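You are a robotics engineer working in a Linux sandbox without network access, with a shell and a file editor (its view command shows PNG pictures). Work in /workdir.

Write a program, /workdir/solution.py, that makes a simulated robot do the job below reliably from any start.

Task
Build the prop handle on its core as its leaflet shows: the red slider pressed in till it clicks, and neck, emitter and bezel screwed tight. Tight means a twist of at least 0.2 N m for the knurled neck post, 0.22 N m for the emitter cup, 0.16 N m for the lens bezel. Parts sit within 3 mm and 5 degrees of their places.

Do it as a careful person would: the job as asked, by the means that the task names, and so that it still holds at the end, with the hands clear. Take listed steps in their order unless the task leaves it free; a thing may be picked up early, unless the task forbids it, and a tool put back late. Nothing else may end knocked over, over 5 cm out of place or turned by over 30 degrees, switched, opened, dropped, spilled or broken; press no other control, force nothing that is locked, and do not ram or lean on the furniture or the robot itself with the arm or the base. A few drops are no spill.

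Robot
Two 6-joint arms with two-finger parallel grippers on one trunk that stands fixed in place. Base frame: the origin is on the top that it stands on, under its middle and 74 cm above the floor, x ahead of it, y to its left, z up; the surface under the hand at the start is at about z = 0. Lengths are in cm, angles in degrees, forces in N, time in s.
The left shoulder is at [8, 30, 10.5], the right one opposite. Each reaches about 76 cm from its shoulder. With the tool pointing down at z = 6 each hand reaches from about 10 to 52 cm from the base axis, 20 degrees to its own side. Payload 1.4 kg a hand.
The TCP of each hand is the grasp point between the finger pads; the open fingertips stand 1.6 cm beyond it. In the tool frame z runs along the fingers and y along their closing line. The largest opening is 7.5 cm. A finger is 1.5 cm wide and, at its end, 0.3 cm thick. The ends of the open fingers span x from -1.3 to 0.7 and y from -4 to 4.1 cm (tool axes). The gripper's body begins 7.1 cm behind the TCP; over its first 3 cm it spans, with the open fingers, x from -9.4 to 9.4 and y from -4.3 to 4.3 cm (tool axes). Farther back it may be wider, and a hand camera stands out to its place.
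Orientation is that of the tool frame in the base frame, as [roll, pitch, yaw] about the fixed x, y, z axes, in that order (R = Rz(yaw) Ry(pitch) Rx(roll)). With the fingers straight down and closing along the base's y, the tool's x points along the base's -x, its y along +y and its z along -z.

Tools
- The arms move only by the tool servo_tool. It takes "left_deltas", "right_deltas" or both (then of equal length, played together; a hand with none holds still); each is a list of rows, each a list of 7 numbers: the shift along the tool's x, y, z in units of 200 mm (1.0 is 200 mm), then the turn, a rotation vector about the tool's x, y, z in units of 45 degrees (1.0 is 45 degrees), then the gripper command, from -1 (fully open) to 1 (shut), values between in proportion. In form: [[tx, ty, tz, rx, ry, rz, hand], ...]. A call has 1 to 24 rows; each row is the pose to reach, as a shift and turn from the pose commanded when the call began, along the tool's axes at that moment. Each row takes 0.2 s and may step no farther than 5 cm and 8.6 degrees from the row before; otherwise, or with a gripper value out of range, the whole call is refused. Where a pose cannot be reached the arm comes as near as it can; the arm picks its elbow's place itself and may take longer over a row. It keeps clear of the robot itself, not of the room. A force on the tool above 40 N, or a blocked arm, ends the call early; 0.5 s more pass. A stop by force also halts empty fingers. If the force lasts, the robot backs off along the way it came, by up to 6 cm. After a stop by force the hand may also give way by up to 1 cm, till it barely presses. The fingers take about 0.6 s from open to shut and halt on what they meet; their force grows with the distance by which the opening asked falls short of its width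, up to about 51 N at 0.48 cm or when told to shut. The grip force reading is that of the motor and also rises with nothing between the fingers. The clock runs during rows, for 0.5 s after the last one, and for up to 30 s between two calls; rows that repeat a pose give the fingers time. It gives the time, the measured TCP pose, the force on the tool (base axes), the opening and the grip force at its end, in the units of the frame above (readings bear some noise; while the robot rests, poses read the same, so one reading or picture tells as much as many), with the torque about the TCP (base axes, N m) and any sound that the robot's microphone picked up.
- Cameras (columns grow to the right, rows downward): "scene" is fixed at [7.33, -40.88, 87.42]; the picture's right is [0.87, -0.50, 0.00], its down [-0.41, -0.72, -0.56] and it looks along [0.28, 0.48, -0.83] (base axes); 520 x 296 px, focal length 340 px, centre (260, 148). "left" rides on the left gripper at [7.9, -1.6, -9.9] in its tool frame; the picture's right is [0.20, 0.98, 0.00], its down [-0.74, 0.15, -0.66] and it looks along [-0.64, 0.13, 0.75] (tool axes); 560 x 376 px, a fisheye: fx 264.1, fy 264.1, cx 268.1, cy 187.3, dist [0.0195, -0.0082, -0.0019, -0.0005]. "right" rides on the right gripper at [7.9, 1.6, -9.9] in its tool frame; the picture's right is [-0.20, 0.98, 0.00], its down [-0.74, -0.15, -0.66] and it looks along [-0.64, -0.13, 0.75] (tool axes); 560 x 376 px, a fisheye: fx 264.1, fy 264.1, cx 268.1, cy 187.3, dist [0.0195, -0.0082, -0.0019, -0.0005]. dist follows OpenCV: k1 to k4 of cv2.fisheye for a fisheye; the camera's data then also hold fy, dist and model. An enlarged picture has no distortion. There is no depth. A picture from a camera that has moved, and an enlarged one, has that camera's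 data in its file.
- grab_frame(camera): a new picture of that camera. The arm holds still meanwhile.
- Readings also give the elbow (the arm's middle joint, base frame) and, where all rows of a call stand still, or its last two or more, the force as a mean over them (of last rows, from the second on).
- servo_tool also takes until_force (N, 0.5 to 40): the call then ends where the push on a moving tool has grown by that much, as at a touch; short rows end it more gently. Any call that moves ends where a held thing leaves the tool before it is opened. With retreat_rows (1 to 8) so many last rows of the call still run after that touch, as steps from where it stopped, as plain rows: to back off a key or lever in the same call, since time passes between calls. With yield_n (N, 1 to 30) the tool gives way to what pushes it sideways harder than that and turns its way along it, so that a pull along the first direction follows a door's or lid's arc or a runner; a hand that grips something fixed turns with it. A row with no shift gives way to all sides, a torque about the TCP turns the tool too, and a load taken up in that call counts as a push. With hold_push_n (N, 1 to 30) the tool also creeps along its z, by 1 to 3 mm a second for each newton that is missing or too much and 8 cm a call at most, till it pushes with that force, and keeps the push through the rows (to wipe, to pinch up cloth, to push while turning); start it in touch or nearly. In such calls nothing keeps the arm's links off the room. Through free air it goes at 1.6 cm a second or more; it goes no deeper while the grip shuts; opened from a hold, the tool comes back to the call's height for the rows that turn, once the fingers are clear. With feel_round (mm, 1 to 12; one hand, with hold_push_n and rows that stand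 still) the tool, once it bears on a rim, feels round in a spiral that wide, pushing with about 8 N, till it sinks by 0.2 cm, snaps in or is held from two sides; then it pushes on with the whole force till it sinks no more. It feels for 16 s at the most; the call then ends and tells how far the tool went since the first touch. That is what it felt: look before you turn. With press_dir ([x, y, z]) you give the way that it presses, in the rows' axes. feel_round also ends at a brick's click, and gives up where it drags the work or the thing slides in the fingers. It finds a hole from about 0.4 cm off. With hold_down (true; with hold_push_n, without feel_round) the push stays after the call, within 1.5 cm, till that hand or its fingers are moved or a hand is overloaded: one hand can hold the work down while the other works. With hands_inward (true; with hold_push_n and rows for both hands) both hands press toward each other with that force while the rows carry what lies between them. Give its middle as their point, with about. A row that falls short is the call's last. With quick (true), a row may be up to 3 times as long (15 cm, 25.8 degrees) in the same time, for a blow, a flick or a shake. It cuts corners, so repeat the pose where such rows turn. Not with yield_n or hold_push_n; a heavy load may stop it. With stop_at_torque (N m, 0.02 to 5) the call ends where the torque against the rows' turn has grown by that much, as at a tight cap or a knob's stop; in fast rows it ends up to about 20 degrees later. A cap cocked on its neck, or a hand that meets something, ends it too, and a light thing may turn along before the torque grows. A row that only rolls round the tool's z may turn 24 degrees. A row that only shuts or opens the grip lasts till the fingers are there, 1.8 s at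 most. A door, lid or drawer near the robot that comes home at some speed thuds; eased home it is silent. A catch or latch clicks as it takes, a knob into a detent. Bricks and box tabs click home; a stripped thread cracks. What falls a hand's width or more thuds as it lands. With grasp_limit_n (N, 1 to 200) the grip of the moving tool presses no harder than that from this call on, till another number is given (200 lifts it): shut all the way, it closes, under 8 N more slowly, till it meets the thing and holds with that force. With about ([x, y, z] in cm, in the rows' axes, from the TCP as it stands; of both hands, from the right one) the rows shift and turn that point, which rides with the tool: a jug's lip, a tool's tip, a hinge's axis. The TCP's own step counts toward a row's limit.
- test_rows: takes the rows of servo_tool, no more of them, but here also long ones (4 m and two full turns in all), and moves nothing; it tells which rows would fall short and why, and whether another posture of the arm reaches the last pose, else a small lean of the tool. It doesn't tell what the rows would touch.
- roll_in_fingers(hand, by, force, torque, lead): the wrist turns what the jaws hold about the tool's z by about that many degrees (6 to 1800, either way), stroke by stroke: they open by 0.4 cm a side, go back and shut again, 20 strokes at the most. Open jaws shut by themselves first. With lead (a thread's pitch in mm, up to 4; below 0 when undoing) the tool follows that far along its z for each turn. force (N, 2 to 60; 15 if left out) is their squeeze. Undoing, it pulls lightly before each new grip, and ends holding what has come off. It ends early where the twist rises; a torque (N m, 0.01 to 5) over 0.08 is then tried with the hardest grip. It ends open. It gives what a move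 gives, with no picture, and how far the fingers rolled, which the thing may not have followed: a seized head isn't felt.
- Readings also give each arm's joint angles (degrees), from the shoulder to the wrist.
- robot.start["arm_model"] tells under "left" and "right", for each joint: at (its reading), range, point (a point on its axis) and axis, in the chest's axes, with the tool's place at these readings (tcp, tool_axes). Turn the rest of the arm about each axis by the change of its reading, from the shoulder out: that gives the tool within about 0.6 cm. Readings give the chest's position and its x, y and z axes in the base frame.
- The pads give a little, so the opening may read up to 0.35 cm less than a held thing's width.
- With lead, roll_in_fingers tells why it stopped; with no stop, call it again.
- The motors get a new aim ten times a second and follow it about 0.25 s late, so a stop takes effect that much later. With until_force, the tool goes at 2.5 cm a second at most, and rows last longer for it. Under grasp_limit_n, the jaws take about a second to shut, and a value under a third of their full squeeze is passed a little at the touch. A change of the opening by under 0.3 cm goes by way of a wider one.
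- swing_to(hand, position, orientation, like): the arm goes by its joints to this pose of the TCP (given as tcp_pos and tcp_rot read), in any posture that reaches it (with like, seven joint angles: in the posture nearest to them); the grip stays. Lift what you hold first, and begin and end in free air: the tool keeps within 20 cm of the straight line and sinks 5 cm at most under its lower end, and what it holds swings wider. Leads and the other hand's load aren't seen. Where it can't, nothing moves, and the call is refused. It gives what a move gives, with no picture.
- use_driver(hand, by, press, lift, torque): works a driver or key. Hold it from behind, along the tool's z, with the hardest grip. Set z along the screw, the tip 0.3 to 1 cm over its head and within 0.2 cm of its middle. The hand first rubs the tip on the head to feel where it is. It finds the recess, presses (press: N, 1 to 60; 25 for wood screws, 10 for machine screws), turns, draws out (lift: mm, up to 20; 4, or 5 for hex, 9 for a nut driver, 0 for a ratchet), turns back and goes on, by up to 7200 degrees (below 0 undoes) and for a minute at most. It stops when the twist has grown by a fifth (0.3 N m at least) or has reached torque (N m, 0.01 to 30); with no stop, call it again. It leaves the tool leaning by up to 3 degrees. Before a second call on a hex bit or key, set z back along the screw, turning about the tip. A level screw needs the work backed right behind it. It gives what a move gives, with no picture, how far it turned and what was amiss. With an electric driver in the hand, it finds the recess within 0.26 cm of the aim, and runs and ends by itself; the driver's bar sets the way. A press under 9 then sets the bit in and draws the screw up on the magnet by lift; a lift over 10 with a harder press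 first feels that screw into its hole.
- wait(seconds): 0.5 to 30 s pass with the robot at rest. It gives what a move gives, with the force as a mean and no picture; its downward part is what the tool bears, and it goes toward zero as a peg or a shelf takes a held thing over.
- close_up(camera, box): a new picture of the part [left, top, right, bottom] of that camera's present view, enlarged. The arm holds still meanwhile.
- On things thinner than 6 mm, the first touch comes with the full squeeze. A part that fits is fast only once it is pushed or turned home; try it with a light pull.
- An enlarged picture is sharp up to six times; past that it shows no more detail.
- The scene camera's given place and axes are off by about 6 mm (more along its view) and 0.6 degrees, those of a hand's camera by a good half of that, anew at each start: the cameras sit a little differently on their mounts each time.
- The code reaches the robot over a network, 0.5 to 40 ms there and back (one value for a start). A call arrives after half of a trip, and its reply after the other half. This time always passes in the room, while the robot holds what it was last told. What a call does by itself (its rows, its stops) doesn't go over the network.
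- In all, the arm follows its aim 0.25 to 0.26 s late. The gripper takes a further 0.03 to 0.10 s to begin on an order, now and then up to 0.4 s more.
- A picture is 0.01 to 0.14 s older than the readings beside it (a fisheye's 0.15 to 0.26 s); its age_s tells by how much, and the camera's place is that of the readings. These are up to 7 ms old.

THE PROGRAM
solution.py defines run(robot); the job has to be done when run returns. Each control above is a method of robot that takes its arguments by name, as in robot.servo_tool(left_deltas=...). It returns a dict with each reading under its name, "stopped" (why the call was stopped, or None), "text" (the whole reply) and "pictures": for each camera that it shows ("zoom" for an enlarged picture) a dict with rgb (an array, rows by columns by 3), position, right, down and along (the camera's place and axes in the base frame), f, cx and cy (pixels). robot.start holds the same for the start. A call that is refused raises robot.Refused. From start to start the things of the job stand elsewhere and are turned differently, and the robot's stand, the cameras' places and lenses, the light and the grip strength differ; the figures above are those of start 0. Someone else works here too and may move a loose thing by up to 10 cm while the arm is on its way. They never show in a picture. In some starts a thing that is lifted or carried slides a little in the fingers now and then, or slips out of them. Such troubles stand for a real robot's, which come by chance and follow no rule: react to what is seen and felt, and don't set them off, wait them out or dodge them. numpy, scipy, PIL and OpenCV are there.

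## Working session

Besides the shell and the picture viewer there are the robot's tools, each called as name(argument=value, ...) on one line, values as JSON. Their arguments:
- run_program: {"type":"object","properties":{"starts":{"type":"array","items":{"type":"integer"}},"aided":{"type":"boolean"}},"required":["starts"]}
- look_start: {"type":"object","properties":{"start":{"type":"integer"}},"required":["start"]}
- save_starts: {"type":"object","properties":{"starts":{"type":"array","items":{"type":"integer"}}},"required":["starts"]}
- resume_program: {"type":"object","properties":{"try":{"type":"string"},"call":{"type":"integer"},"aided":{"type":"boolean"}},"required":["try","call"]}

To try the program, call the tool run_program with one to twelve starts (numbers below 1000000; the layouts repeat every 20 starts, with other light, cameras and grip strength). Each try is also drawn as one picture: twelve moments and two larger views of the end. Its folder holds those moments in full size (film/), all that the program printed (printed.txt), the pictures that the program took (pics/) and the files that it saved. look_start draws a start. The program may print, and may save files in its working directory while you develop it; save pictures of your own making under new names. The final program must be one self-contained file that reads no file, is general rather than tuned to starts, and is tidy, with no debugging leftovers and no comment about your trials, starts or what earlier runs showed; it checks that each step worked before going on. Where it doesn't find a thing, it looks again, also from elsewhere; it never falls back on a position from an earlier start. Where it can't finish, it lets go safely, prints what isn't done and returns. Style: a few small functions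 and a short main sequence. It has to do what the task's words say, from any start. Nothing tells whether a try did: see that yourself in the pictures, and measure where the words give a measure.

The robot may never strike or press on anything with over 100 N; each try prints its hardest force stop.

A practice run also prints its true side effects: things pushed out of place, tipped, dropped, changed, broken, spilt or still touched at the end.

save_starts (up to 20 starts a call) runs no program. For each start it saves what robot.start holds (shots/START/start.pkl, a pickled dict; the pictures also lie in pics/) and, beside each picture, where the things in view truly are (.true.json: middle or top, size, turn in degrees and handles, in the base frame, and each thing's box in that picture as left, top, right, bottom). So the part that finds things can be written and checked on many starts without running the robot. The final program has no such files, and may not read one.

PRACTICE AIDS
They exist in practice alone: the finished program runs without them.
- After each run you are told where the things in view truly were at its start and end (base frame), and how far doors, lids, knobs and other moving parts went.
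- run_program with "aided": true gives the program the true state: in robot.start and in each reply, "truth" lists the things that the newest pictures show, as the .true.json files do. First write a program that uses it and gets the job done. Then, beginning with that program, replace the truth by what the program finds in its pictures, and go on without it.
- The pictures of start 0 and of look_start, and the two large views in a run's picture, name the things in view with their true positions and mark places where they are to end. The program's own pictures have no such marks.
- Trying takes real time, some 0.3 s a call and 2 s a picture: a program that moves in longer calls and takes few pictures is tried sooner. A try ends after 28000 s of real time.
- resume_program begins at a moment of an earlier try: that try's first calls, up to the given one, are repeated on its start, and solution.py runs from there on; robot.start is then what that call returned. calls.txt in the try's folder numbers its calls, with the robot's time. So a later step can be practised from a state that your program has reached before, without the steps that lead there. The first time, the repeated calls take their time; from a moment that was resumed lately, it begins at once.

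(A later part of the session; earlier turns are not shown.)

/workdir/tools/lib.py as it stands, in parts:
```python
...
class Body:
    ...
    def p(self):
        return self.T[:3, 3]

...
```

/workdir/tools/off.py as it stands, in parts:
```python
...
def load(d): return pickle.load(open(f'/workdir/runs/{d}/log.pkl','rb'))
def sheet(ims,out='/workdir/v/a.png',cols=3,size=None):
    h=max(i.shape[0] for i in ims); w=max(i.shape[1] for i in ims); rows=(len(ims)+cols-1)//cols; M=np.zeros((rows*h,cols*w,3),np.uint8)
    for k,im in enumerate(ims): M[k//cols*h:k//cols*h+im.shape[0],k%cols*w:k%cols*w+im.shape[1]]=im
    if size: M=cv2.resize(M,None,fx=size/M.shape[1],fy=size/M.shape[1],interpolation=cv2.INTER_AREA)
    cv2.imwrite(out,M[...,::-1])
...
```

```bash
cd /workdir && cat src/d_kit.py src/e_plan.py
```

```text
# ---------------------------------------------------------------- the kit

def ring(radius, height, chamfer=.08, hole=.46):
    return Lathe((hole, 0), (radius - chamfer, 0), (radius, chamfer), (radius, height - chamfer),
                 (radius - chamfer, height), (hole, height), (hole, 0))


def fin(radius):
    return Lathe((.46, 0), (.85, 0), (.85, .2), (radius - .06, .2), (radius, .26), (radius, .74), (radius - .06, .8),
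                 (.85, .8), (.85, 1), (.46, 1), (.46, 0))


def post(top):
    """The profile of a post with a threaded end."""
    return (.395, top - 1.42), (.365, top - 1.4), (.365, top - .2), (.3, top), (0, top)


def wire(corners, height, radius):
    """Straight pieces of round wire that lie level, from corner to corner."""
    pieces = []
    for a, b in zip(np.array(corners), np.array(corners[1:])):
        side = np.r_[unit(b - a)[::-1] * [-1, 1], 0]
        section = [radius * (side * np.cos(t) + UP * np.sin(t)) for t in np.linspace(0, 2 * np.pi, 12, endpoint=False)]
        pieces.append(Hull([np.r_[end, height] + s for end in (a, b) for s in section]))
    return pieces


SHAPES = {
    'belt ring': [ring(1.75, .5), *wire([(-.71, -1.4), (-.83, -3), (-.47, -3.34), (.47, -3.34), (.83, -3), (.71, -1.4)], .25, .17)],
    'collar': [ring(1.98, 1, .09)],
    'leather ring': [ring(1.735, 1.6, .12)],
    'brass spacer': [ring(1.8, .5)],
    'housing': [ring(1.75, 4.2), block((-3.12, -1.42), (-1.04, 1.04), (1.45, 4.18)),
                block((-2.83, -2.08), (-.75, .75), (4.17, 4.19), hollow=True)],
    'slider': [block((-.35, .35), (-.7, .7), (0, 2)), block((-.29, .29), (-.69, .69), (2, 3.57))],
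    'copper ring': [ring(1.75, .7, .15)],
    'neck': [Lathe((0, 0), (1.28, 0), (1.34, .06), (1.34, 1.74), (1.28, 1.8), (.395, 1.8), *post(5.8))],
    'small fin': [fin(1.5)],
    'medium fin': [fin(1.9)],
    'large fin': [fin(2.3)],
    'cup': [Lathe((0, 0), (1.24, 0), (1.3, .06), (1.3, .6), (2.1, 1.2), (2.1, 2.42), (2.02, 2.5), (1.66, 2.5), (1.66, 3.2),
                  (1.42, 3.2), (1.42, 1.8), (0, 1.8))],
    'lamp': [Lathe((0, 0), (1.25, 0), (1.345, .1), (1.345, 2.2), (1.25, 2.3), (.95, 2.3), (.95, 1.4), (0, 1.4))],
    'lens': [Lathe((0, 0), (.8, 0), (.88, .1), (.88, .6), (1.335, .6), (1.335, 1.35), (1.02, 1.35), (1.02, 1.6), (.75, 1.85),
                   (.4, 2), (0, 2.05))],
    'bezel': [Lathe((1.75, 0), (2.07, 0), (2.14, .08), (2.14, 2.62), (2.07, 2.7), (1.1, 2.7), (1.1, 2.3), (1.75, 2.3), (1.75, 0))],
    'core': [Lathe((0, 3.6), (.395, 3.6), *post(19.05))],
    'holder': [Lathe((0, 1.2), (4, 1.2), (4, 2.9), (3.8, 3.1), (0, 3.1))],
    'peg': [Lathe((0, 1.2), (.88, 1.2), (.88, 2), (.37, 2), (.37, 3.3), (0, 3.3))],
    'slider rest': [block((-1.16, 1.16), (-1.55, 1.55), (1.2, 2.35))],
    'lens rest': [block((-1.6, 1.6), (-1.6, 1.6), (1.2, 2))],
    'board': [block((-13.3, 38), (-43, 43), (0, 1.2))],
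    'leaflet': [Hull([(x, y, z) for x, z in ((19.1, 1.2), (37, 30.5), (38, 1.2)) for y in (-21.5, 21.5)])],
    'table and walls': [block((-99, 99), (-99, 99), (-9, 0)), block((39, 60), (-99, 99), (0, 99)),
                        block((-99, 99), (-80, -57), (0, 99))],
    'trunk': [Lathe((0, 0), (6.3, 0), (6.3, 8), (4, 11), (4, 70), (0, 70))],
}
# The leaflet: the parts in their order, and the height of each one's foot on the core.
LEAFLET = [('belt ring', 3.6), ('collar', 4.1), ('leather ring', 5.1), ('brass spacer', 6.7), ('leather ring', 7.2),
           ('brass spacer', 8.8), ('leather ring', 9.3), ('brass spacer', 10.9), ('leather ring', 11.4), ('housing', 13),
           ('slider', 15.2), ('copper ring', 17.2), ('neck', 17.9), ('small fin', 19.7), ('medium fin', 20.7),
           ('large fin', 21.7), ('cup', 22.7), ('lamp', 24.5), ('lens', 26.2), ('bezel', 25.2)]
# Where the parts wait, on the kit's board. Lamp, lens and bezel lie anywhere.
PEGS = [('belt ring', 0, 11), ('collar', 7.8, 26), ('leather ring', -7.8, 18.5), ('leather ring', 7.8, 11),
        ('leather ring', 0, 18.5), ('leather ring', 7.8, 18.5), ('brass spacer', 0, 33.5), ('brass spacer', -7.8, 26),
        ('brass spacer', -7.8, 11), ('housing', 0, 26), ('copper ring', -7.8, -26.6), ('small fin', -7.8, -11),
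        ('medium fin', 7.8, -26.6), ('large fin', 0, -11), ('neck', 0, -18.8), ('cup', 7.8, -18.8)]
# How high above its foot a part is gripped, and its width there.
GRIPS = {'belt ring': (.25, 3.35), 'collar': (.5, 3.8), 'leather ring': (.9, 3.3), 'brass spacer': (.25, 3.4),
         'housing': (3.8, 3.35), 'slider': (3.1, 1.4), 'copper ring': (.45, 3.3), 'neck': (1.4, 2.65),
         'small fin': (.55, 3), 'medium fin': (.55, 3.8), 'large fin': (.55, 4.6), 'cup': (2, 4.2), 'lamp': (2, 2.7),
         'lens': (1.35, 2.67), 'bezel': (1.9, 4.25)}
# Gripped across, along their x, two parts have another middle and width.
ACROSS = {'housing': (-.73, 4.78), 'slider': (0, .58)}
CLOCKED = ('belt ring', 'housing', 'slider')
# A screwed part's thread: its pitch (cm) and the least twist that makes it tight (N m).
SCREWED = {'neck': (.125, .2), 'cup': (.125, .22), 'bezel': (.15, .16)}
BOARD, THREAD = 1.2, .5
# The parts' colours (see chroma) less the board's; the others are grey.
GREY, COLOURS = (-.2, 0, .2), {'leather ring': (.15, -.07, -.08), 'brass spacer': (.21, .17, -.38), 'neck': (.29, .17, -.46),
                               'slider': (.62, -.29, -.33), 'copper ring': (.33, 0, -.33), 'lamp': (-.55, -.05, .6),
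                               'lens': (-.42, .35, .07), 'bezel': (.37, -.04, -.33)}
# The tilts at which a part can come to rest, besides upright.
TILTS = {'lamp': (180, 90), 'lens': (50, 130), 'bezel': (180, 90)}


def body(name, p):
    return Body(name, SHAPES[name], pose(p))


class Kit:
    """What is known of the things: the parts that wait, the stack on the core, and what stands fixed."""

    def __init__(self, middle):
        def at(name, x=0., y=0., z=0.):
            return body(name, np.r_[middle, 0] + (x, y, z))
        self.parts = [at(name, x, y, 2) for name, x, y in PEGS] + [at('slider', 7.8, -11, BOARD)]
        self.holder, self.board, self.stack = at('holder', -.8, .07), at('board'), [at('core', -.8, .07)]
        self.fittings = [self.holder, at('slider rest', 7.8, -11), at('lens rest', 0, -26.6)] + [at('peg', x, y) for _, x, y in PEGS]
        self.room = [self.board, at('leaflet'), at('table and walls'), body('trunk', (0, 0, 0))]

    def ground(self, points, overhang=0.):
        """The height of the board or the table under some points."""
        return BOARD * (self.board.shapes[0].distance(points * [1, 1, 0] - self.board.p + BOARD / 2 * UP) < overhang)

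    def landmarks(self):
        return self.parts + self.stack + [self.holder]

    def obstacles(self, but=None):
        return [thing for thing in self.room + self.stack + self.parts + self.fittings if thing is not but]


def find_kit(robot):
    """Fits the kit to the scene camera's picture, starting from one place in front of the robot after another."""
    for y in (0, 15, -15, 0):
        view, guess = View(robot.grab_frame(camera='scene')['pictures']['scene']), np.array([33., y, 0])
        fit = Fit([view], Kit(guess[:2]).landmarks(), guess, spread([5, 9, .3], [.4, .4, .6]), guesses=5)
        if fit.score > .45:
            return Kit((guess + fit.x[:3])[:2])
    raise Trouble('the kit is not to be seen')


def chroma(tones):
    """The logarithms of a colour's channels, less their mean."""
    logs = 2 * np.log(tones)
    return logs - logs.mean(-1, keepdims=True)


def strangers(view, kit, blockers, cell=.3):
    """Places and colours of the things in a view that are neither board nor table nor known."""
    grid = np.stack(np.meshgrid(np.arange(-3, 66, cell), np.arange(-57, 60, cell), [0], indexing='ij'), -1)[:, :, 0]
    grid[..., 2] = kit.ground(grid) + .1
    free = np.linalg.norm(grid - view.eye, axis=-1) < 50
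    free[free] = unhidden(view, grid[free], [*blockers, *kit.obstacles(kit.board)])
    free = cv2.erode(free.astype(np.uint8), np.ones((3, 3))) > 0
    tones = sample(cv2.GaussianBlur(view.tones, (0, 0), .7), view.project(grid).clip(0, view.size - 1))
    usual, on_board = cv2.medianBlur((tones * 250).astype(np.uint8), 45) / 250, free & (grid[..., 2] > BOARD)
    odd = np.linalg.norm(chroma(tones) - chroma(usual), axis=-1) + .6 * np.abs(np.log(tones / usual).mean(-1))
    mask = cv2.morphologyEx((free & (odd > .27)).astype(np.uint8), cv2.MORPH_CLOSE, np.ones((2, 2)))
    count, labels = cv2.connectedComponents(cv2.morphologyEx(mask, cv2.MORPH_OPEN, np.ones((3, 3))))
    blobs = [labels == label for label in range(1, count) if on_board.sum() > 100]
    return [(grid[blob].mean(0), np.median(chroma(tones[blob]), axis=0) - np.median(chroma(tones[on_board]), axis=0))
            for blob in blobs if 2.5 < blob.sum() * cell ** 2 < 70]


def corners_of(shapes):
    """Points whose hull covers some shapes."""
    turns = [rot(2, degrees) for degrees in range(0, 360, 15)]
    return np.concatenate([shape.corners if isinstance(shape, Hull) else [R @ (r, 0, z) for R in turns for r, z in shape.profile]
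                           for shape in shapes])


def resting(name, R, place):
    """A part that is turned by R and stands with its middle over a place."""
    corners = corners_of(SHAPES[name]) @ R.T
    return Body(name, SHAPES[name], pose(place - [*(corners.min(0) + corners.max(0))[:2] / 2, corners[:, 2].min()], R))


def recognise(view, name, spot, kit, blockers):
    """A part as it lies, if a view shows it in front of a spot on the ground."""
    trials = []
    for tilt in (0, *TILTS.get(name, ())):
        for yaw in range(0, 360, 30 if tilt % 180 or name in CLOCKED else 360):
            R, slope = rot(2, yaw) @ rot(1, tilt), (view.eye - spot) / (view.eye - spot)[2]
            rise = resting(name, R, spot * [1, 1, 0]).middle[2]
            ground = kit.ground(spot + slope * (rise + BOARD / 2 - spot[2]), .5)
            part = resting(name, R, spot + slope * (rise + ground - spot[2]) - rise * UP)
            fit = Fit([view], [part], part.middle, spread([.5, .5, .04], [1, 1, 12]), [*blockers, *kit.obstacles()], guesses=2)
            trials.append((fit.count * (fit.score - (.45 if tilt else .35)), part.at(level(fit, part.middle) @ part.T)))
    evidence, part = max(trials, key=lambda trial: trial[0])
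    return part if evidence > 4 else None


def level(fit, origin):
    """A fit's motion without its tilt."""
    return twist(fit.x * [1, 1, 1, 0, 0, 1], origin)


# ---------------------------------------------------------------- planning moves

PAD = 1.1  # a part is gripped so far beyond the TCP


def gripping(name, heading, lean):
    """The hand's pose in the frame of a part that it grips."""
    middle = ACROSS[name][0] if name in ACROSS and heading % 180 == 90 else 0
    return pose((middle, 0, GRIPS[name][0]), leaning(heading, lean)) @ pose((0, 0, -PAD))


def is_across(name, grasp):
    return name in ACROSS and abs(grasp[0, 1]) > .995


def width_of(name, grasp):
    """How wide a part is between the fingers."""
    return (ACROSS if is_across(name, grasp) else GRIPS)[name][1]


def bearing(arm, p):
    """The heading from the arm's shoulder to a point."""
    return np.degrees(np.arctan2(p[1] - SHOULDER[1] * arm.side, p[0] - SHOULDER[0]))


def heading_of(T):
    return np.degrees(np.arctan2(-T[0, 1], T[1, 1]))


def fits(arm, poses, gap, obstacles, margin=.15, room=4):
    return all(arm.room(T) > room for T in poses) and all(arm.clearance(T, gap, obstacles, limit=margin) >= margin for T in poses)


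def hands_at(arm, corners, spacing=1.5):
    """The hand's poses on the way through some sets of joint angles."""
    poses = []
    for a, b in zip(corners, corners[1:]):
        n = int(np.abs(b - a) @ [.8, .8, .7, .4, .3, .15] / spacing / 1.3) + 1
        poses += [arm.model.tool(q, 0) for q in np.linspace(a, b, n + 1)[1:]]
    return poses


def route(arm, goal, obstacles, load=None):
    """A way by the joints to a pose that keeps clear of the obstacles: the shortest of some random ones."""
    ends, gap, random = (arm.target, goal), max(arm.gap, arm.opening), np.random.default_rng(0)
    first, last = (arm.model.aim(T, 0) for T in ends)
    spare = [arm.clearance(T, gap, obstacles, load) - .1 for T in ends]

    def clear(T):
        need = min(1.5, *(s + .25 * np.linalg.norm((T - end)[:3, 3]) for s, end in zip(spare, ends)))
        return arm.clearance(T, gap, obstacles, load, need) >= need

    def detour(size):
        shares = np.sort(random.uniform(0, 1, random.integers(1, 3)))
        offset = size * (random.normal(size=6) * [1, .7, .7, 1, 1, .5] + [0, -1, -.3, .5, 0, 0])
        return [first, *(np.clip(first + s * (last - first) + offset, *(LIMITS + [[6], [-6]])) for s in shares), last]

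    ways = [[first, last]] + [detour(size) for size in np.linspace(3, 28, 400)]
    for way in sorted(ways, key=lambda way: np.linalg.norm(np.diff(way, axis=0) * [1, 1, 1, .5, .4, .2], axis=1).sum()):
        poses = hands_at(arm, way)
        if all(clear(T) for start in (2, 0, 1, 3) for T in poses[start::4]):
            return hands_at(arm, way, 3.)
    raise Trouble(f'the {arm.name} arm finds no free way')
```

```bash
cd /workdir && cat src/f_job.py
```

```text
# ---------------------------------------------------------------- the work

class Workshop:
    """The two arms at the kit."""

    def __init__(self, robot):
        self.robot, self.kit = robot, find_kit(robot)
        self.arms = [Arm(robot, 'left'), Arm(robot, 'right')]

    def other(self, arm):
        return self.arms[arm is self.arms[0]]

    def around(self, arm, but=None):
        """All that an arm has to keep clear of."""
        other = self.other(arm)
        return self.kit.obstacles(but) + [Spheres(other.spheres(other.T, other.gap) + [0, 0, 0, 1.5])]

    def hands(self):
        return [finger for arm in self.arms for finger in arm.fingers()]

    def travel(self, arm, goal, rest=3):
        arm.watching = None
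        reply = arm.follow(route(arm, goal, self.around(arm), arm.load), rest=rest)
        if reply['stopped']:
            raise Trouble(f'the {arm.name} arm was stopped on its way')

    def park(self, arm):
        self.travel(arm, pose((26, 32 * arm.side, 17), leaning(0, 30)), rest=0)

    def calibrate(self, arm):
        """Looks at the kit from several sides, to learn how the arm differs from its readings."""
        self.travel(arm, pose((30, 28 * arm.side, 15), leaning(0, 30)))
        arm.find_fingers()
        good = 0
        for x, y, z, heading, lean in [(4, 22, 12, 0, 0), (2, 19, 11, -45, 15), (-5, 24, 10, 10, 35), (-5, 26, 17, -20, 20),
                                       (0, 15, 21, -45, 40), (-2, 25, 11, -60, 35), (-8, 16, 14, 0, 25), (4, 30, 14, -40, 25)]:
            T = pose(self.kit.board.p + (x, y * arm.side, z), leaning(heading * arm.side, lean))
            if good < 6 and fits(arm, [T], OPEN, self.around(arm), 1.):
                self.travel(arm, T)
                good += arm.register(arm.look(), self.kit.landmarks(), self.hands()) is not None
        self.park(arm)
        if good < 3:
            raise Trouble(f'the {arm.name} camera does not find the kit')

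    def search(self, names):
        """Looks over the table from one place after another, till it has found these parts."""
        names = list(names)
        for x, y, z, heading in [(20, 16, 15, -30), (26, 26, 15, 0), (24, 20, 15, -85), (26, 36, 14, 55), (38, 24, 14, -60),
                                 (26, 20, 13, -125), (24, 40, 12, 100)]:
            for arm in self.arms[::-1]:
                T = pose((x, y * arm.side, z), leaning(heading * arm.side, 0))
                if names and fits(arm, [T], OPEN, self.kit.obstacles(), 1., 2):
                    self.make_way(arm, [T])
                    arm.opening = OPEN
                    self.travel(arm, T)
                    self.spot(arm, names)
        if names:
            raise Trouble(f'not found: {", ".join(names)}')

    def spot(self, arm, names):
        """Takes a close look at what has the colour of a missing part. What it finds, it strikes off the names."""
        view, blockers = arm.look(), arm.fingers() + self.around(arm)[-1:]
        arm.register(view, self.kit.landmarks(), blockers)
        for spot, colour in strangers(view, self.kit, blockers):
            for name in [name for name in names if np.linalg.norm(colour - COLOURS.get(name, GREY)) < .3]:
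                part = recognise(arm.look(spot, 5), name, spot, self.kit, blockers)
                if part:
                    self.kit.parts.append(part)
                    names.remove(name)
                    break

    # ------------------------------------------------------------ picking

    def turns(self, arm, name, grasp, seat, entry):
        """The widest range of turns of a seat, about its axis, to which an arm can bring a part with this grasp."""
        def works(turn):
            way = [raised(seat @ pose(R=rot(2, turn)), dz) @ grasp for dz in (entry + 3, entry, max(entry - 1.5, 0))]
            return fits(arm, way, width_of(name, grasp) + 1, obstacles, .05, 5)

        obstacles, natural = self.kit.obstacles(), bearing(arm, seat[:3, 3]) - heading_of(seat @ grasp)
        good = np.array([turn for turn in ([0] if name in CLOCKED else natural + np.arange(-72, 73, 6)) if works(turn)])
        return max(np.split(good, np.flatnonzero(np.diff(good) > 7) + 1), key=len)

    def grasps(self, part):
        """Arms and grasps for a part, the handiest first."""
        options = []
        for arm in self.arms:
            for heading in range(-180, 180, 90 if part.name == 'slider' else 9):
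                for lean in (40, 45, 35, 30, 25):
                    grasp = gripping(part.name, heading, lean)
                    cost = abs(wrapped(heading_of(part.T @ grasp) - bearing(arm, part.p))) + 3 * abs(lean - 40)
                    options.append((cost - 3 * arm.side * part.p[1] + 25 * (heading % 36 != 18) + 15 * (heading % 2), arm, grasp))
        return [option[1:] for option in sorted(options, key=lambda option: option[0])]

    def choose(self, part, seat, entry):
        """An arm, a grasp and an opening with which it can take a part and bring it to its seat."""
        corners = [shape.corners for shape in part.shapes[1:] if isinstance(part.shapes[0], Lathe)]
        lugs = [Body('lug', [Hull(np.concatenate(corners))], part.T)] if corners else []
        for arm, grasp in self.grasps(part):
            G, width = part.T @ grasp, width_of(part.name, grasp)
            if not is_across(part.name, grasp) and not (fits(arm, [G], width, lugs, .05) and fits(arm, [G], width + 1.6, lugs, .35)):
                continue
            if fits(arm, [G, raised(G, 2), raised(G, 5)], width + 1.6, self.kit.obstacles(part), .1):
                turns = self.turns(arm, part.name, grasp, seat, entry)
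                if len(turns) > (12 if part.name in SCREWED else 0 if part.name in CLOCKED else 4):
                    return arm, grasp, turns
        raise Trouble(f'no grasp fits the {part.name}')

    def sighted(self, arm, part):
        """The part where the hand's camera sees it now, or None."""
        others = [other for other in self.kit.landmarks() if other is not part]
        fit = Fit([arm.look(part.middle, 4.5)], [part], part.middle, spread([.4, .4, .08], [.7, .7, 3]),
                  self.hands() + others + self.kit.fittings[:3] + [self.kit.board])
        return part.at(level(fit, part.middle) @ part.T) if fit.score > .35 else None

    def pick(self, arm, part, grasp):
        arm.opening = width_of(part.name, grasp) + 1.6
        self.travel(arm, raised(part.T @ grasp, 4))
        arm.register(arm.look(), self.kit.landmarks(), self.hands())
        seen = self.sighted(arm, part)
        self.kit.parts.remove(part)
        if seen is None:
            raise Trouble(f'the {part.name} is not where it was')
        G = seen.T @ grasp
        arm.follow([raised(G, 1.2)], step=1.5, rest=1)
        if arm.follow([G], step=.4, until_force=8)['stopped']:
            arm.follow([raised(G, 4)])
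            raise Trouble(f'the fingers met something at the {part.name}')
        arm.settle(G, .12)
        arm.grip(0, grasp_limit_n=200)
        arm.load = part.at(inv(arm.T) @ seen.T)
        arm.load.T[1, 3] -= apply(arm.load.T @ grasp, PAD * UP)[1]
        arm.follow([raised(arm.T, 1.8)], step=.6, free=False)
        arm.follow([raised(arm.target, 4)], step=2)
        self.check_grip(arm)

    def check_grip(self, arm):
        if abs(arm.gap - width_of(arm.load.name, inv(arm.load.T))) > .4:
            raise Trouble(f'the {arm.load.name} is not in the fingers')

    # ------------------------------------------------------------ placing

    def watch(self, arm, point, work):
        """Brings an arm to where its camera sees a point from the side of the other hand's poses (work)."""
        worker = self.other(arm)
        others = self.kit.obstacles() + [Spheres(worker.spheres(T, OPEN) + [0, 0, 0, 2.5]) for T in work]
        best = heading_of(work[0]) - 85 * arm.side
        if arm.watching is not None and abs(arm.watching[0] - best) < 25 and np.linalg.norm(arm.watching[1] - point) < 3:
            if fits(arm, [arm.T], OPEN, others, .5):
                return
        for heading in sorted(range(-120, 121, 10), key=lambda h: abs(h - best) + .3 * abs(h - bearing(arm, point))):
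            for distance, height, lean in ((11, 9, 48), (14, 10, 50), (7, 8, 50), (13, -6, 63), (9, -4, 63)):
                T = pose(point + rot(2, heading) @ (-distance, 0, height), leaning(heading, lean))
                if fits(arm, [T], OPEN, others, 1.):
                    arm.opening = OPEN
                    self.travel(arm, T)
                    arm.watching = heading, point
                    return
        raise Trouble(f'the {arm.name} arm finds no place to watch from')

    def measure(self, arm, point, doubt):
        """Sees from both hands how the held part lies to the stack, and corrects its pose in the hand."""
        held, axes, blockers = arm.load.at(arm.T @ arm.load.T), np.kron(np.eye(2), arm.T[:3, :3]), self.hands()
        x, C = np.zeros(6), axes @ spread(np.array([1, .4, 1]) * doubt, np.array([3, 10, 3]) * doubt) @ axes.T
        C[5, 5] += np.radians(10 * doubt) ** 2
        origin, seen = apply(arm.T, PAD * UP), 0
        for eye in (arm, self.other(arm)):
            view, moved = eye.look(point, 3.4), held.at(twist(x, origin) @ held.T)
            anchor = eye.register(view, self.kit.stack, blockers + [moved], enough=.3, doubt=.1)
            noise, sight = spread(.02, .5), unit(point - view.eye)
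            noise[:3, :3] += .25 ** 2 * np.outer(sight, sight)
            fit = Fit([view], [moved], origin, C + noise, blockers + self.kit.stack)
            if anchor and fit.score > .3:
                x, C = fit.update(x, C, np.eye(6), noise)
                seen += 1
        arm.load = held.at(inv(arm.T) @ twist(x, origin) @ held.T)
        return seen

    def align(self, arm, goal, doubt=.3):
        """Holds the part at a goal near the stack, as both cameras see it."""
        for _ in range(5):
            arm.rest()
            self.check_grip(arm)
            before = arm.T @ arm.load.T
            seen = self.measure(arm, before[:3, 3] + .3 * UP, doubt)
            change, doubt = twist_between(before, arm.T @ arm.load.T), .15 if seen == 2 else .5
            arm.settle(goal @ inv(arm.load.T))
            if seen == 2 and np.linalg.norm(change[:3]) < .15 and np.degrees(np.linalg.norm(change[3:])) < 2:
                return

    def height(self, arm, seat):
        return (arm.T @ arm.load.T)[2, 3] - seat[2, 3]

    def lead_down(self, arm, seat, entry, depth, slack=.15):
        """Lowers the held part from entry to depth cm over its seat. Where it meets something, it is aligned anew."""
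        for attempt in range(7):
            arm.follow([raised(seat, entry + .6) @ inv(arm.load.T)], step=.8, rest=1)
            aim = pose(rot(2, 90 * attempt) @ (.12 * (attempt > 1), 0, 0)) @ seat
            self.align(arm, raised(aim, entry + .3))
            for dz, step in ((max(entry - 1.6, depth), .2), (depth, .5)):
                if arm.follow([raised(aim, dz) @ inv(arm.load.T)], step=step, until_force=5 + attempt, free=False)['stopped'] or dz == depth:
                    break
            self.check_grip(arm)
            if self.height(arm, seat) < depth + slack:
                return
            entry = min(entry, self.height(arm, seat))
        raise Trouble(f'the {arm.load.name} does not go on')

    def make_way(self, arm, poses):
        """Parks the other arm, if it is near these poses of an arm."""
        if not fits(arm, poses, OPEN, self.around(arm)[-1:], 1., -99):
            self.park(self.other(arm))

    def bring(self, name, seat, entry):
        """Takes a part and holds it over the stack. Gives the arm, and the seats to which it can turn the part."""
        part = next(part for part in self.kit.parts if part.name == name)
        arm, grasp, turns = self.choose(part, seat, entry)
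        seats = [seat @ pose(R=rot(2, turn)) for turn in turns[::-1]]
        work = [raised(seats[len(seats) // 2], dz) @ grasp for dz in (entry, entry + 4, max(entry - 9, 0))]
        self.make_way(arm, work + [raised(part.T @ grasp, dz) for dz in (0, 6)])
        self.pick(arm, part, grasp)
        self.travel(arm, raised(seats[len(seats) // 2], entry + 3) @ inv(arm.load.T), rest=0)
        self.watch(self.other(arm), seat[:3, 3] + entry * UP, work)
        return arm, seats

    def let_go(self, arm, seat):
        """Opens the fingers, draws the hand back, and takes the part for mounted at its seat."""
        part, arm.load = arm.load.at(seat), None
        arm.grip(arm.gap + 1.2)
        self.kit.stack.append(part)
        here = arm.T
        away = [pose(rot(2, heading_of(here)) @ (-4.5, 0, dz)) @ here for dz in (2.5, 1, 4, 0)]
        arm.follow([max(away, key=lambda T: min(arm.clearance(T, arm.gap, self.around(arm), limit=1.), arm.room(T) / 4))], step=1.5, rest=3)
        return part

    def check_seat(self, arm, part):
        """Makes sure that a part sits on the stack as it should. Gives by how much it is turned."""
        middle, rest = part.middle, [other for other in self.kit.stack if other is not part]
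        for eye in (arm, self.other(arm)):
            view = eye.look(middle, 4.5)
            eye.register(view, rest, self.hands() + [part], enough=.3, doubt=.1)
            fit = Fit([view], [part], middle, spread([.06, .06, .15], [.5, .5, 10 if part.name in CLOCKED else .1]), self.hands() + rest)
            if fit.score > .35 and abs(fit.x[2]) < .22:
                return np.degrees(fit.x[5])
        raise Trouble(f'the {part.name} does not sit on the stack')

    def slip_on(self, name, seat, entry):
        """Mounts a part that only has to be lowered on to the stack, as far as the hand can go."""
        arm, seats = self.bring(name, seat, entry)
        seat, lowest = seats[len(seats) // 2], entry
        while lowest > .05 and fits(arm, [raised(seat, max(lowest - .2, .05)) @ inv(arm.load.T)], arm.gap + .3, self.around(arm), .1):
            lowest = max(lowest - .2, .05)
        self.lead_down(arm, seat, entry, lowest, .3)
        part = self.let_go(arm, seat)
        part.T = part.T @ pose(R=rot(2, self.check_seat(arm, part)))

    def press_in(self, name, seat, entry):
        """Leads a part into its slot and presses it till it clicks."""
        arm, (seat,) = self.bring(name, seat, entry)
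        arm.heard = ''
        self.lead_down(arm, seat, entry, .1, .9)
        for force in range(3, 31, 3):
            if 'click' in arm.heard:
                break
            arm.press(raised(seat, .1) @ inv(arm.load.T), force)
        arm.press(seat @ inv(arm.load.T), 0)
        self.check_seat(arm, self.let_go(arm, seat))
        if 'click' not in arm.heard:
            raise Trouble(f'the {name} has not clicked')

    def screw_on(self, name, seat, entry):
        """Screws a part on, stroke by stroke, till it is tight."""
        arm, seats = self.bring(name, seat, entry)
        self.lead_down(arm, seats[len(seats) // 2], entry, THREAD - .1, .3)
        (pitch, tight), grasp, height = SCREWED[name], inv(arm.load.T), self.height(arm, seat)
        self.make_way(arm, [T @ grasp for T in seats[::3]])
        arm.follow([raised(T, height) @ grasp for T in seats[len(seats) // 2::-1]], turn=8, free=False)
        seats, opening, drag = seats[:(len(seats) - 1) // 6 * 6 + 1], arm.gap + 1, []
        for stroke in range(50):
            heights = height - .1 - pitch * np.arange(len(seats)) / 60
            if arm.follow([raised(T, dz) @ grasp for T, dz in zip(seats, heights)][1:], turn=8, free=False, stop_at_torque=tight)['stopped']:
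                if self.tighten(arm, seats, grasp, opening, np.median(drag or 0) + 1.6 * tight):
                    return self.check_seat(arm, self.let_go(arm, seat))
            drag.append(arm.moment[2])
            height = max(heights[-1] + .1, 0)
            self.regrip(arm, [raised(T, height) @ grasp for T in seats], opening)
        raise Trouble(f'the {name} does not get tight')

    def regrip(self, arm, stroke, opening):
        """Opens the fingers, goes back to the beginning of a stroke and grips again."""
        arm.grip(opening)
        arm.follow([T for T in stroke[:0:-1] if wrapped(heading_of(T) - heading_of(arm.T)) > 3] + stroke[:1], turn=8, rest=1)
        arm.grip(0)
        self.check_grip(arm)

    def tighten(self, arm, seats, grasp, opening, torque):
        """Turns on in small steps till the twist, read at rest, has come to torque."""
        self.regrip(arm, [T @ grasp for T in seats], opening)
        twists = [0.]
        for turn in range(4, 6 * len(seats) - 6, 4):
            arm.follow([seats[0] @ pose(R=rot(2, -turn)) @ grasp], free=False, rest=3)
            twists.append(arm.moment[2])
            if np.mean(twists[-2:]) > torque:
                break
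        arm.follow([arm.T], free=False)
        return np.mean(twists[-2:]) > torque

    def mount(self, name, height):
        """Mounts the next part, with its foot at this height."""
        seat = raised(self.kit.stack[0].T, height)
        entry = max(part.p[2] + part.height for part in self.kit.stack) - height
        if name == 'slider':
            housing = self.kit.stack[-1]
            self.press_in(name, housing.T @ pose((-2.45, 0, height - housing.p[2])), housing.p[2] + housing.height - height)
        elif name in SCREWED:
            self.screw_on(name, seat, entry)
        else:
            self.slip_on(name, seat, entry)
```

```bash
cd /workdir && ls runs/024_start29 runs/024_start29/fits && cat runs/024_start29/trace.txt | head && python3 -c "
import cv2,numpy as np
ims=[cv2.imread(f'runs/024_start29/fits/{i:03d}.jpg') for i in range(4)]
cv2.imwrite('v/a.png',cv2.resize(np.vstack([np.hstack(ims[:2]),np.hstack(ims[2:])]),None,fx=1.4,fy=1.4))"; cat tools/kk.py tools/off.py
```

```text
runs/024_start29:
calls.txt
film
film.png
fits
pics
printed.txt
solution.py
trace.txt

runs/024_start29/fits:
000.jpg
000.pkl
001.jpg
001.pkl
002.jpg
002.pkl
003.jpg
003.pkl
[1] fit 0 19 bodies s=0.43 x=[ 1.67  2.31 -0.02] [-0.07  0.04  0.24] cpu 0.7
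[2] fit 1 19 bodies s=0.29 x=[1.39 2.32 0.01] [-0.03  0.02  0.  ] cpu 0.4
[3] fit 2 19 bodies s=0.43 x=[ 1.73 17.29 -0.05] [-0.07  0.04  0.23] cpu 0.4
[4] fit 3 19 bodies s=0.43 x=[ 1.69  2.38 -0.02] [-0.07  0.03  0.2 ] cpu 0.4
KK={0: (34.3, 4.0), 1: (34.3, 9.0), 2: (29.3, -6.0), 3: (29.3, 4.0), 4: (34.3, 4.0), 5: (34.3, 4.0), 6: (29.3, -1.0), 7: (34.3, 4.0), 8: (29.3, -1.0), 9: (34.3, -1.0), 10: (34.3, 4.0), 11: (34.3, 4.0), 12: (34.3, 9.0), 13: (34.3, 14.0), 14: (34.3, 4.0), 15: (34.3, 4.0), 16: (34.3, -1.0), 17: (34.3, 4.0), 18: (34.3, 9.0), 19: (34.3, -1.0)}
import sys,glob; sys.path.insert(0,'/workdir/tools')
import lib; from lib import *; lib.OFFLINE=True
def fat(d):
    v=View.__new__(View); v.__dict__.update(d); v.rgb=cv2.imdecode(d['rgb'],1); v.tones=np.sqrt(v.rgb.astype(np.float32)/255+.02); v.gradients=v.slopes(v.tones,.8 if v.dist is not None else 1.2); return v
def load(d): return pickle.load(open(f'/workdir/runs/{d}/log.pkl','rb'))
def sheet(ims,out='/workdir/v/a.png',cols=3,size=None):
    h=max(i.shape[0] for i in ims); w=max(i.shape[1] for i in ims); rows=(len(ims)+cols-1)//cols; M=np.zeros((rows*h,cols*w,3),np.uint8)
    for k,im in enumerate(ims): M[k//cols*h:k//cols*h+im.shape[0],k%cols*w:k%cols*w+im.shape[1]]=im
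    if size: M=cv2.resize(M,None,fx=size/M.shape[1],fy=size/M.shape[1],interpolation=cv2.INTER_AREA)
    cv2.imwrite(out,M[...,::-1])
def flip(im): return im[::-1,::-1].copy()
def bright(im,g=.6): return (255*(im/255.)**g).astype(np.uint8)
```

View /workdir/v/a.png

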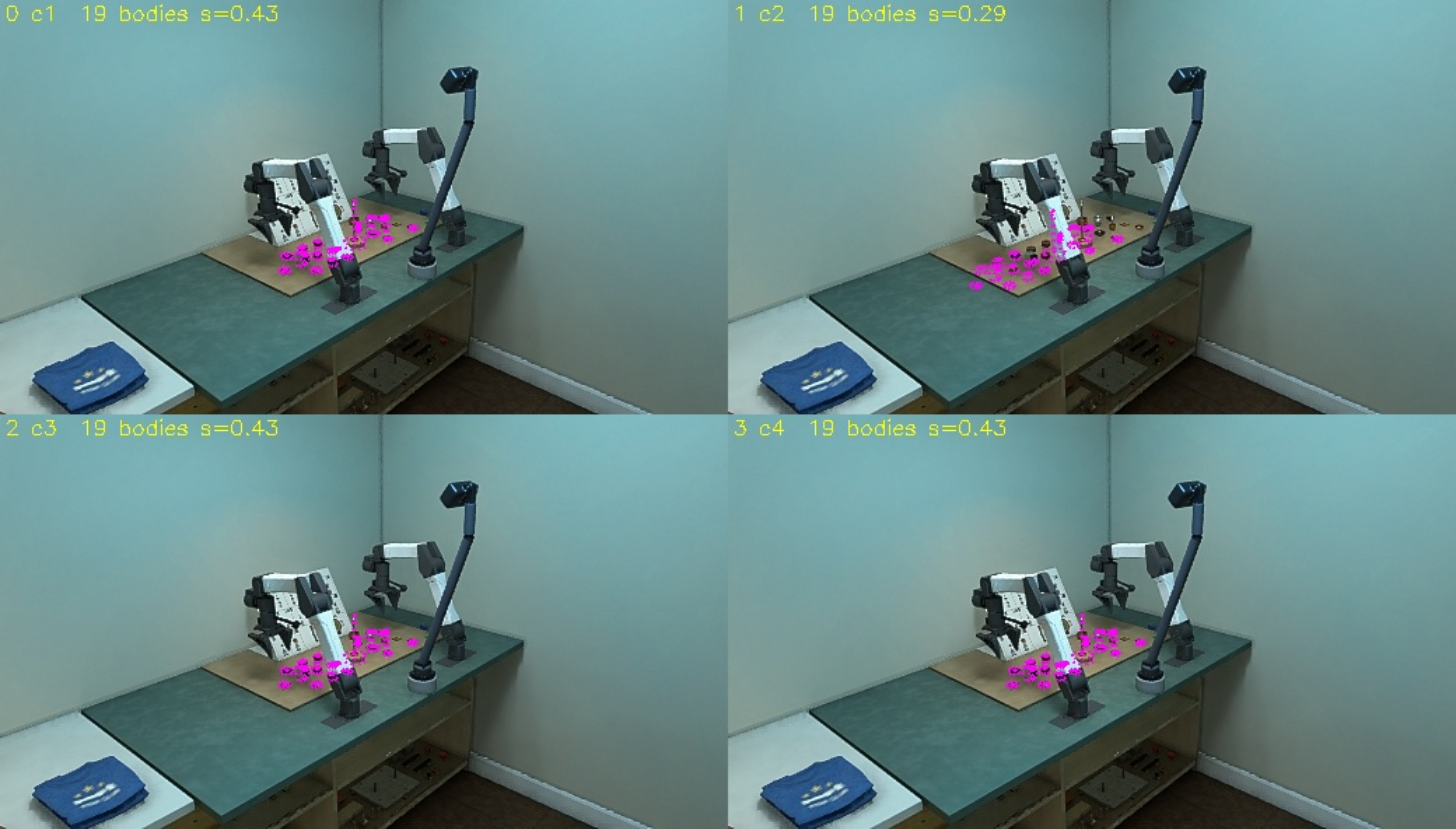

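save_starts(starts=[20,21,22,23,24,25,26,27,28,29,30,31,32,33,34,35,36,37,38,39])

```text
shots/20: start.pkl, pics/000_scene.true.json, pics/000_right.true.json, pics/000_left.true.json
shots/21: start.pkl, pics/000_scene.true.json, pics/000_right.true.json, pics/000_left.true.json
shots/22: start.pkl, pics/000_scene.true.json, pics/000_right.true.json, pics/000_left.true.json
shots/23: start.pkl, pics/000_scene.true.json, pics/000_right.true.json, pics/000_left.true.json
shots/24: start.pkl, pics/000_scene.true.json, pics/000_right.true.json, pics/000_left.true.json
shots/25: start.pkl, pics/000_scene.true.json, pics/000_right.true.json, pics/000_left.true.json
shots/26: start.pkl, pics/000_scene.true.json, pics/000_right.true.json, pics/000_left.true.json
shots/27: start.pkl, pics/000_scene.true.json, pics/000_right.true.json, pics/000_left.true.json
shots/28: start.pkl, pics/000_scene.true.json, pics/000_right.true.json, pics/000_left.true.json
shots/29: start.pkl, pics/000_scene.true.json, pics/000_right.true.json, pics/000_left.true.json
shots/30: start.pkl, pics/000_scene.true.json, pics/000_right.true.json, pics/000_left.true.json
shots/31: start.pkl, pics/000_scene.true.json, pics/000_right.true.json, pics/000_left.true.json
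shots/32: start.pkl, pics/000_scene.true.json, pics/000_right.true.json, pics/000_left.true.json
shots/33: start.pkl, pics/000_scene.true.json, pics/000_right.true.json, pics/000_left.true.json
shots/34: start.pkl, pics/000_scene.true.json, pics/000_right.true.json, pics/000_left.true.json
shots/35: start.pkl, pics/000_scene.true.json, pics/000_right.true.json, pics/000_left.true.json
shots/36: start.pkl, pics/000_scene.true.json, pics/000_right.true.json, pics/000_left.true.json
shots/37: start.pkl, pics/000_scene.true.json, pics/000_right.true.json, pics/000_left.true.json
shots/38: start.pkl, pics/000_scene.true.json, pics/000_right.true.json, pics/000_left.true.json
shots/39: start.pkl, pics/000_scene.true.json, pics/000_right.true.json, pics/000_left.true.json
```

```bash
cd /workdir && export OMP_NUM_THREADS=1 OPENBLAS_NUM_THREADS=1 && cat > /tmp/t1.py <<'E'
import sys; sys.path.insert(0,'/workdir/tools')
from off import *; import json
ims=[]
for s in range(40):
    st=pickle.load(open(f'/workdir/shots/{s}/start.pkl','rb')); p=st['pictures']['scene']
    tj=json.load(open(f'/workdir/shots/{s}/pics/000_scene.true.json')); ts=tj['things'] if isinstance(tj,dict) else tj
    h=[t for t in ts if 'collar' in t['name']]
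    print(s,np.array(p['position']),np.array(p['along']),round(p['f']),p['rgb'].shape[:2],len(ts),h and (np.array(h[0]['centre'][:2])-[7.8,26]), st['chest position'] if 'chest position' in st else '')
    if s>=20: ims.append(p['rgb'])
sheet(ims,cols=4,size=1800)
E
python3 /tmp/t1.py
```

```text
0 [  7.33 -40.88  87.42] [ 0.28  0.48 -0.83] 340 (296, 520) 16 [34.3  4. ] [-0.01, -0.01, 10.49]
1 [  1.28 -38.68  91.19] [ 0.33  0.49 -0.81] 384 (296, 520) 16 [34.3  9. ] [0.01, -0.01, 10.52]
2 [ 0.43  6.3  99.31] [ 0.31 -0.13 -0.94] 407 (296, 520) 16 [29.3 -6. ] [0.0, 0.0, 10.5]
3 [ -8.22 -35.62  89.73] [ 0.38  0.39 -0.84] 339 (296, 520) 16 [29.3  4. ] [0.01, 0.0, 10.52]
4 [ -5.6  -35.13  87.57] [ 0.42  0.4  -0.81] 359 (296, 520) 16 [34.3  4. ] [-0.01, -0.01, 10.51]
5 [  8.87  -5.14 100.75] [ 0.28  0.07 -0.96] 407 (296, 520) 16 [34.3  4. ] [0.02, 0.01, 10.49]
6 [-1.05  0.2  99.5 ] [ 0.32 -0.03 -0.95] 407 (296, 520) 16 [29.3 -1. ] [-0.0, 0.01, 10.49]
7 [ 12.38   0.08 106.77] [ 0.2  -0.01 -0.98] 407 (296, 520) 16 [34.3  4. ] [0.01, -0.01, 10.5]
8 [-56.76  88.87 127.02] [ 0.51 -0.54 -0.67] 407 (296, 520) 16 [29.3 -1. ] [0.02, -0.02, 10.49]
9 [ 12.47   9.47 106.59] [ 0.22 -0.12 -0.97] 403 (296, 520) 16 [34.3 -1. ] [0.01, 0.0, 10.49]
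10 [  3.83 -10.25 106.02] [ 0.32  0.12 -0.94] 407 (296, 520) 16 [34.3  4. ] [-0.0, 0.01, 10.51]
11 [-9.09  0.86 62.36] [ 0.5   0.06 -0.87] 182 (296, 520) 16 [34.3  4. ] [-0.01, -0.01, 10.5]
12 [  9.23 -20.04 100.  ] [ 0.26  0.3  -0.92] 377 (296, 520) 16 [34.3  9. ] [0.0, 0.0, 10.51]
13 [-12.84 -34.45  82.56] [ 0.48  0.49 -0.73] 407 (296, 520) 16 [34.3 14. ] [-0.01, -0.01, 10.5]
14 [ -6.73 -40.2   87.93] [ 0.46  0.45 -0.76] 407 (296, 520) 16 [34.3  4. ] [-0.01, 0.0, 10.51]
15 [  2.9  -35.37  88.96] [ 0.35  0.43 -0.83] 376 (296, 520) 16 [34.3  4. ] [-0.01, -0.0, 10.51]
16 [ 12.41  -7.   106.51] [ 0.22  0.07 -0.97] 407 (296, 520) 16 [34.3 -1. ] [-0.02, -0.01, 10.5]
17 [ 14.47 -11.67 101.27] [ 0.21  0.14 -0.97] 372 (296, 520) 16 [34.3  4. ] [-0.0, 0.0, 10.49]
18 [  7.47 -37.42  90.38] [ 0.28  0.51 -0.81] 407 (296, 520) 16 [34.3  9. ] [0.01, -0.01, 10.51]
19 [  8.45   0.22 104.63] [ 0.25 -0.02 -0.97] 407 (296, 520) 16 [34.3 -1. ] [-0.02, -0.0, 10.5]
20 [  6.37  -8.35 100.16] [ 0.3   0.1  -0.95] 407 (296, 520) 16 [34.3  4. ] [0.01, 0.01, 10.51]
21 [ 10.35   1.32 106.58] [ 0.23  0.   -0.97] 407 (296, 520) 16 [34.3  9. ] [-0.01, 0.01, 10.5]
22 [ 7.73 76.58 39.75] [ 0.23 -0.91 -0.34] 407 (296, 520) 16 [29.3 -6. ] [-0.0, -0.0, 10.5]
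23 [ -5.78 -46.49  83.89] [ 0.34  0.5  -0.8 ] 310 (296, 520) 16 [29.3  4. ] [0.0, 0.0, 10.49]
24 [ -0.72 -10.14  99.09] [ 0.37  0.12 -0.92] 407 (296, 520) 16 [34.3  4. ] [0.01, 0.01, 10.5]
25 [ -5.03 -39.52  82.24] [ 0.42  0.46 -0.78] 347 (296, 520) 16 [34.3  4. ] [0.0, 0.01, 10.5]
26 [-2.81 -5.87 98.64] [ 0.35  0.04 -0.94] 407 (296, 520) 16 [29.3 -1. ] [0.01, 0.01, 10.5]
27 [ 11.19  -2.53 106.4 ] [ 0.22  0.02 -0.97] 407 (296, 520) 16 [34.3  4. ] [0.03, -0.0, 10.52]
28 [ -1.22   0.66 103.43] [ 0.31 -0.03 -0.95] 407 (296, 520) 16 [29.3 -1. ] [-0.01, -0.01, 10.5]
29 [-105.57  144.13   87.39] [ 0.65 -0.68 -0.34] 407 (296, 520) 16 [34.3 -1. ] [-0.02, 0.0, 10.48]
30 [ -0.16 -15.94 103.76] [ 0.36  0.18 -0.91] 407 (296, 520) 16 [34.3  4. ] [0.0, -0.01, 10.52]
31 [  6.71 -12.81 104.65] [ 0.29  0.15 -0.95] 407 (296, 520) 16 [34.3  4. ] [0.01, -0.0, 10.49]
32 [-11.86 -36.58  81.44] [ 0.49  0.47 -0.73] 396 (296, 520) 16 [34.3  9. ] [-0.01, -0.0, 10.51]
33 [-135.28  201.74  120.46] [ 0.61 -0.69 -0.38] 407 (296, 520) 16 [34.3 14. ] [-0.01, 0.01, 10.5]
34 [ 11.78  -6.87 106.15] [ 0.24  0.08 -0.97] 407 (296, 520) 16 [34.3  4. ] [-0.0, 0.0, 10.51]
35 [ 10.85 -13.72 100.17] [ 0.25  0.17 -0.95] 383 (296, 520) 16 [34.3  4. ] [0.01, -0.01, 10.49]
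36 [ -1.12  -7.09 102.42] [ 0.38  0.08 -0.92] 407 (296, 520) 16 [34.3 -1. ] [-0.0, 0.01, 10.51]
37 [  7.78 -38.13  88.92] [ 0.27  0.46 -0.85] 340 (296, 520) 16 [34.3  4. ] [-0.01, -0.01, 10.52]
38 [-12.45 -33.63  82.77] [ 0.5   0.44 -0.74] 399 (296, 520) 16 [34.3  9. ] [0.0, 0.01, 10.5]
39 [  6.31   2.7  103.9 ] [ 0.28 -0.05 -0.96] 407 (296, 520) 16 [34.3 -1. ] [-0.02, 0.01, 10.51]
```

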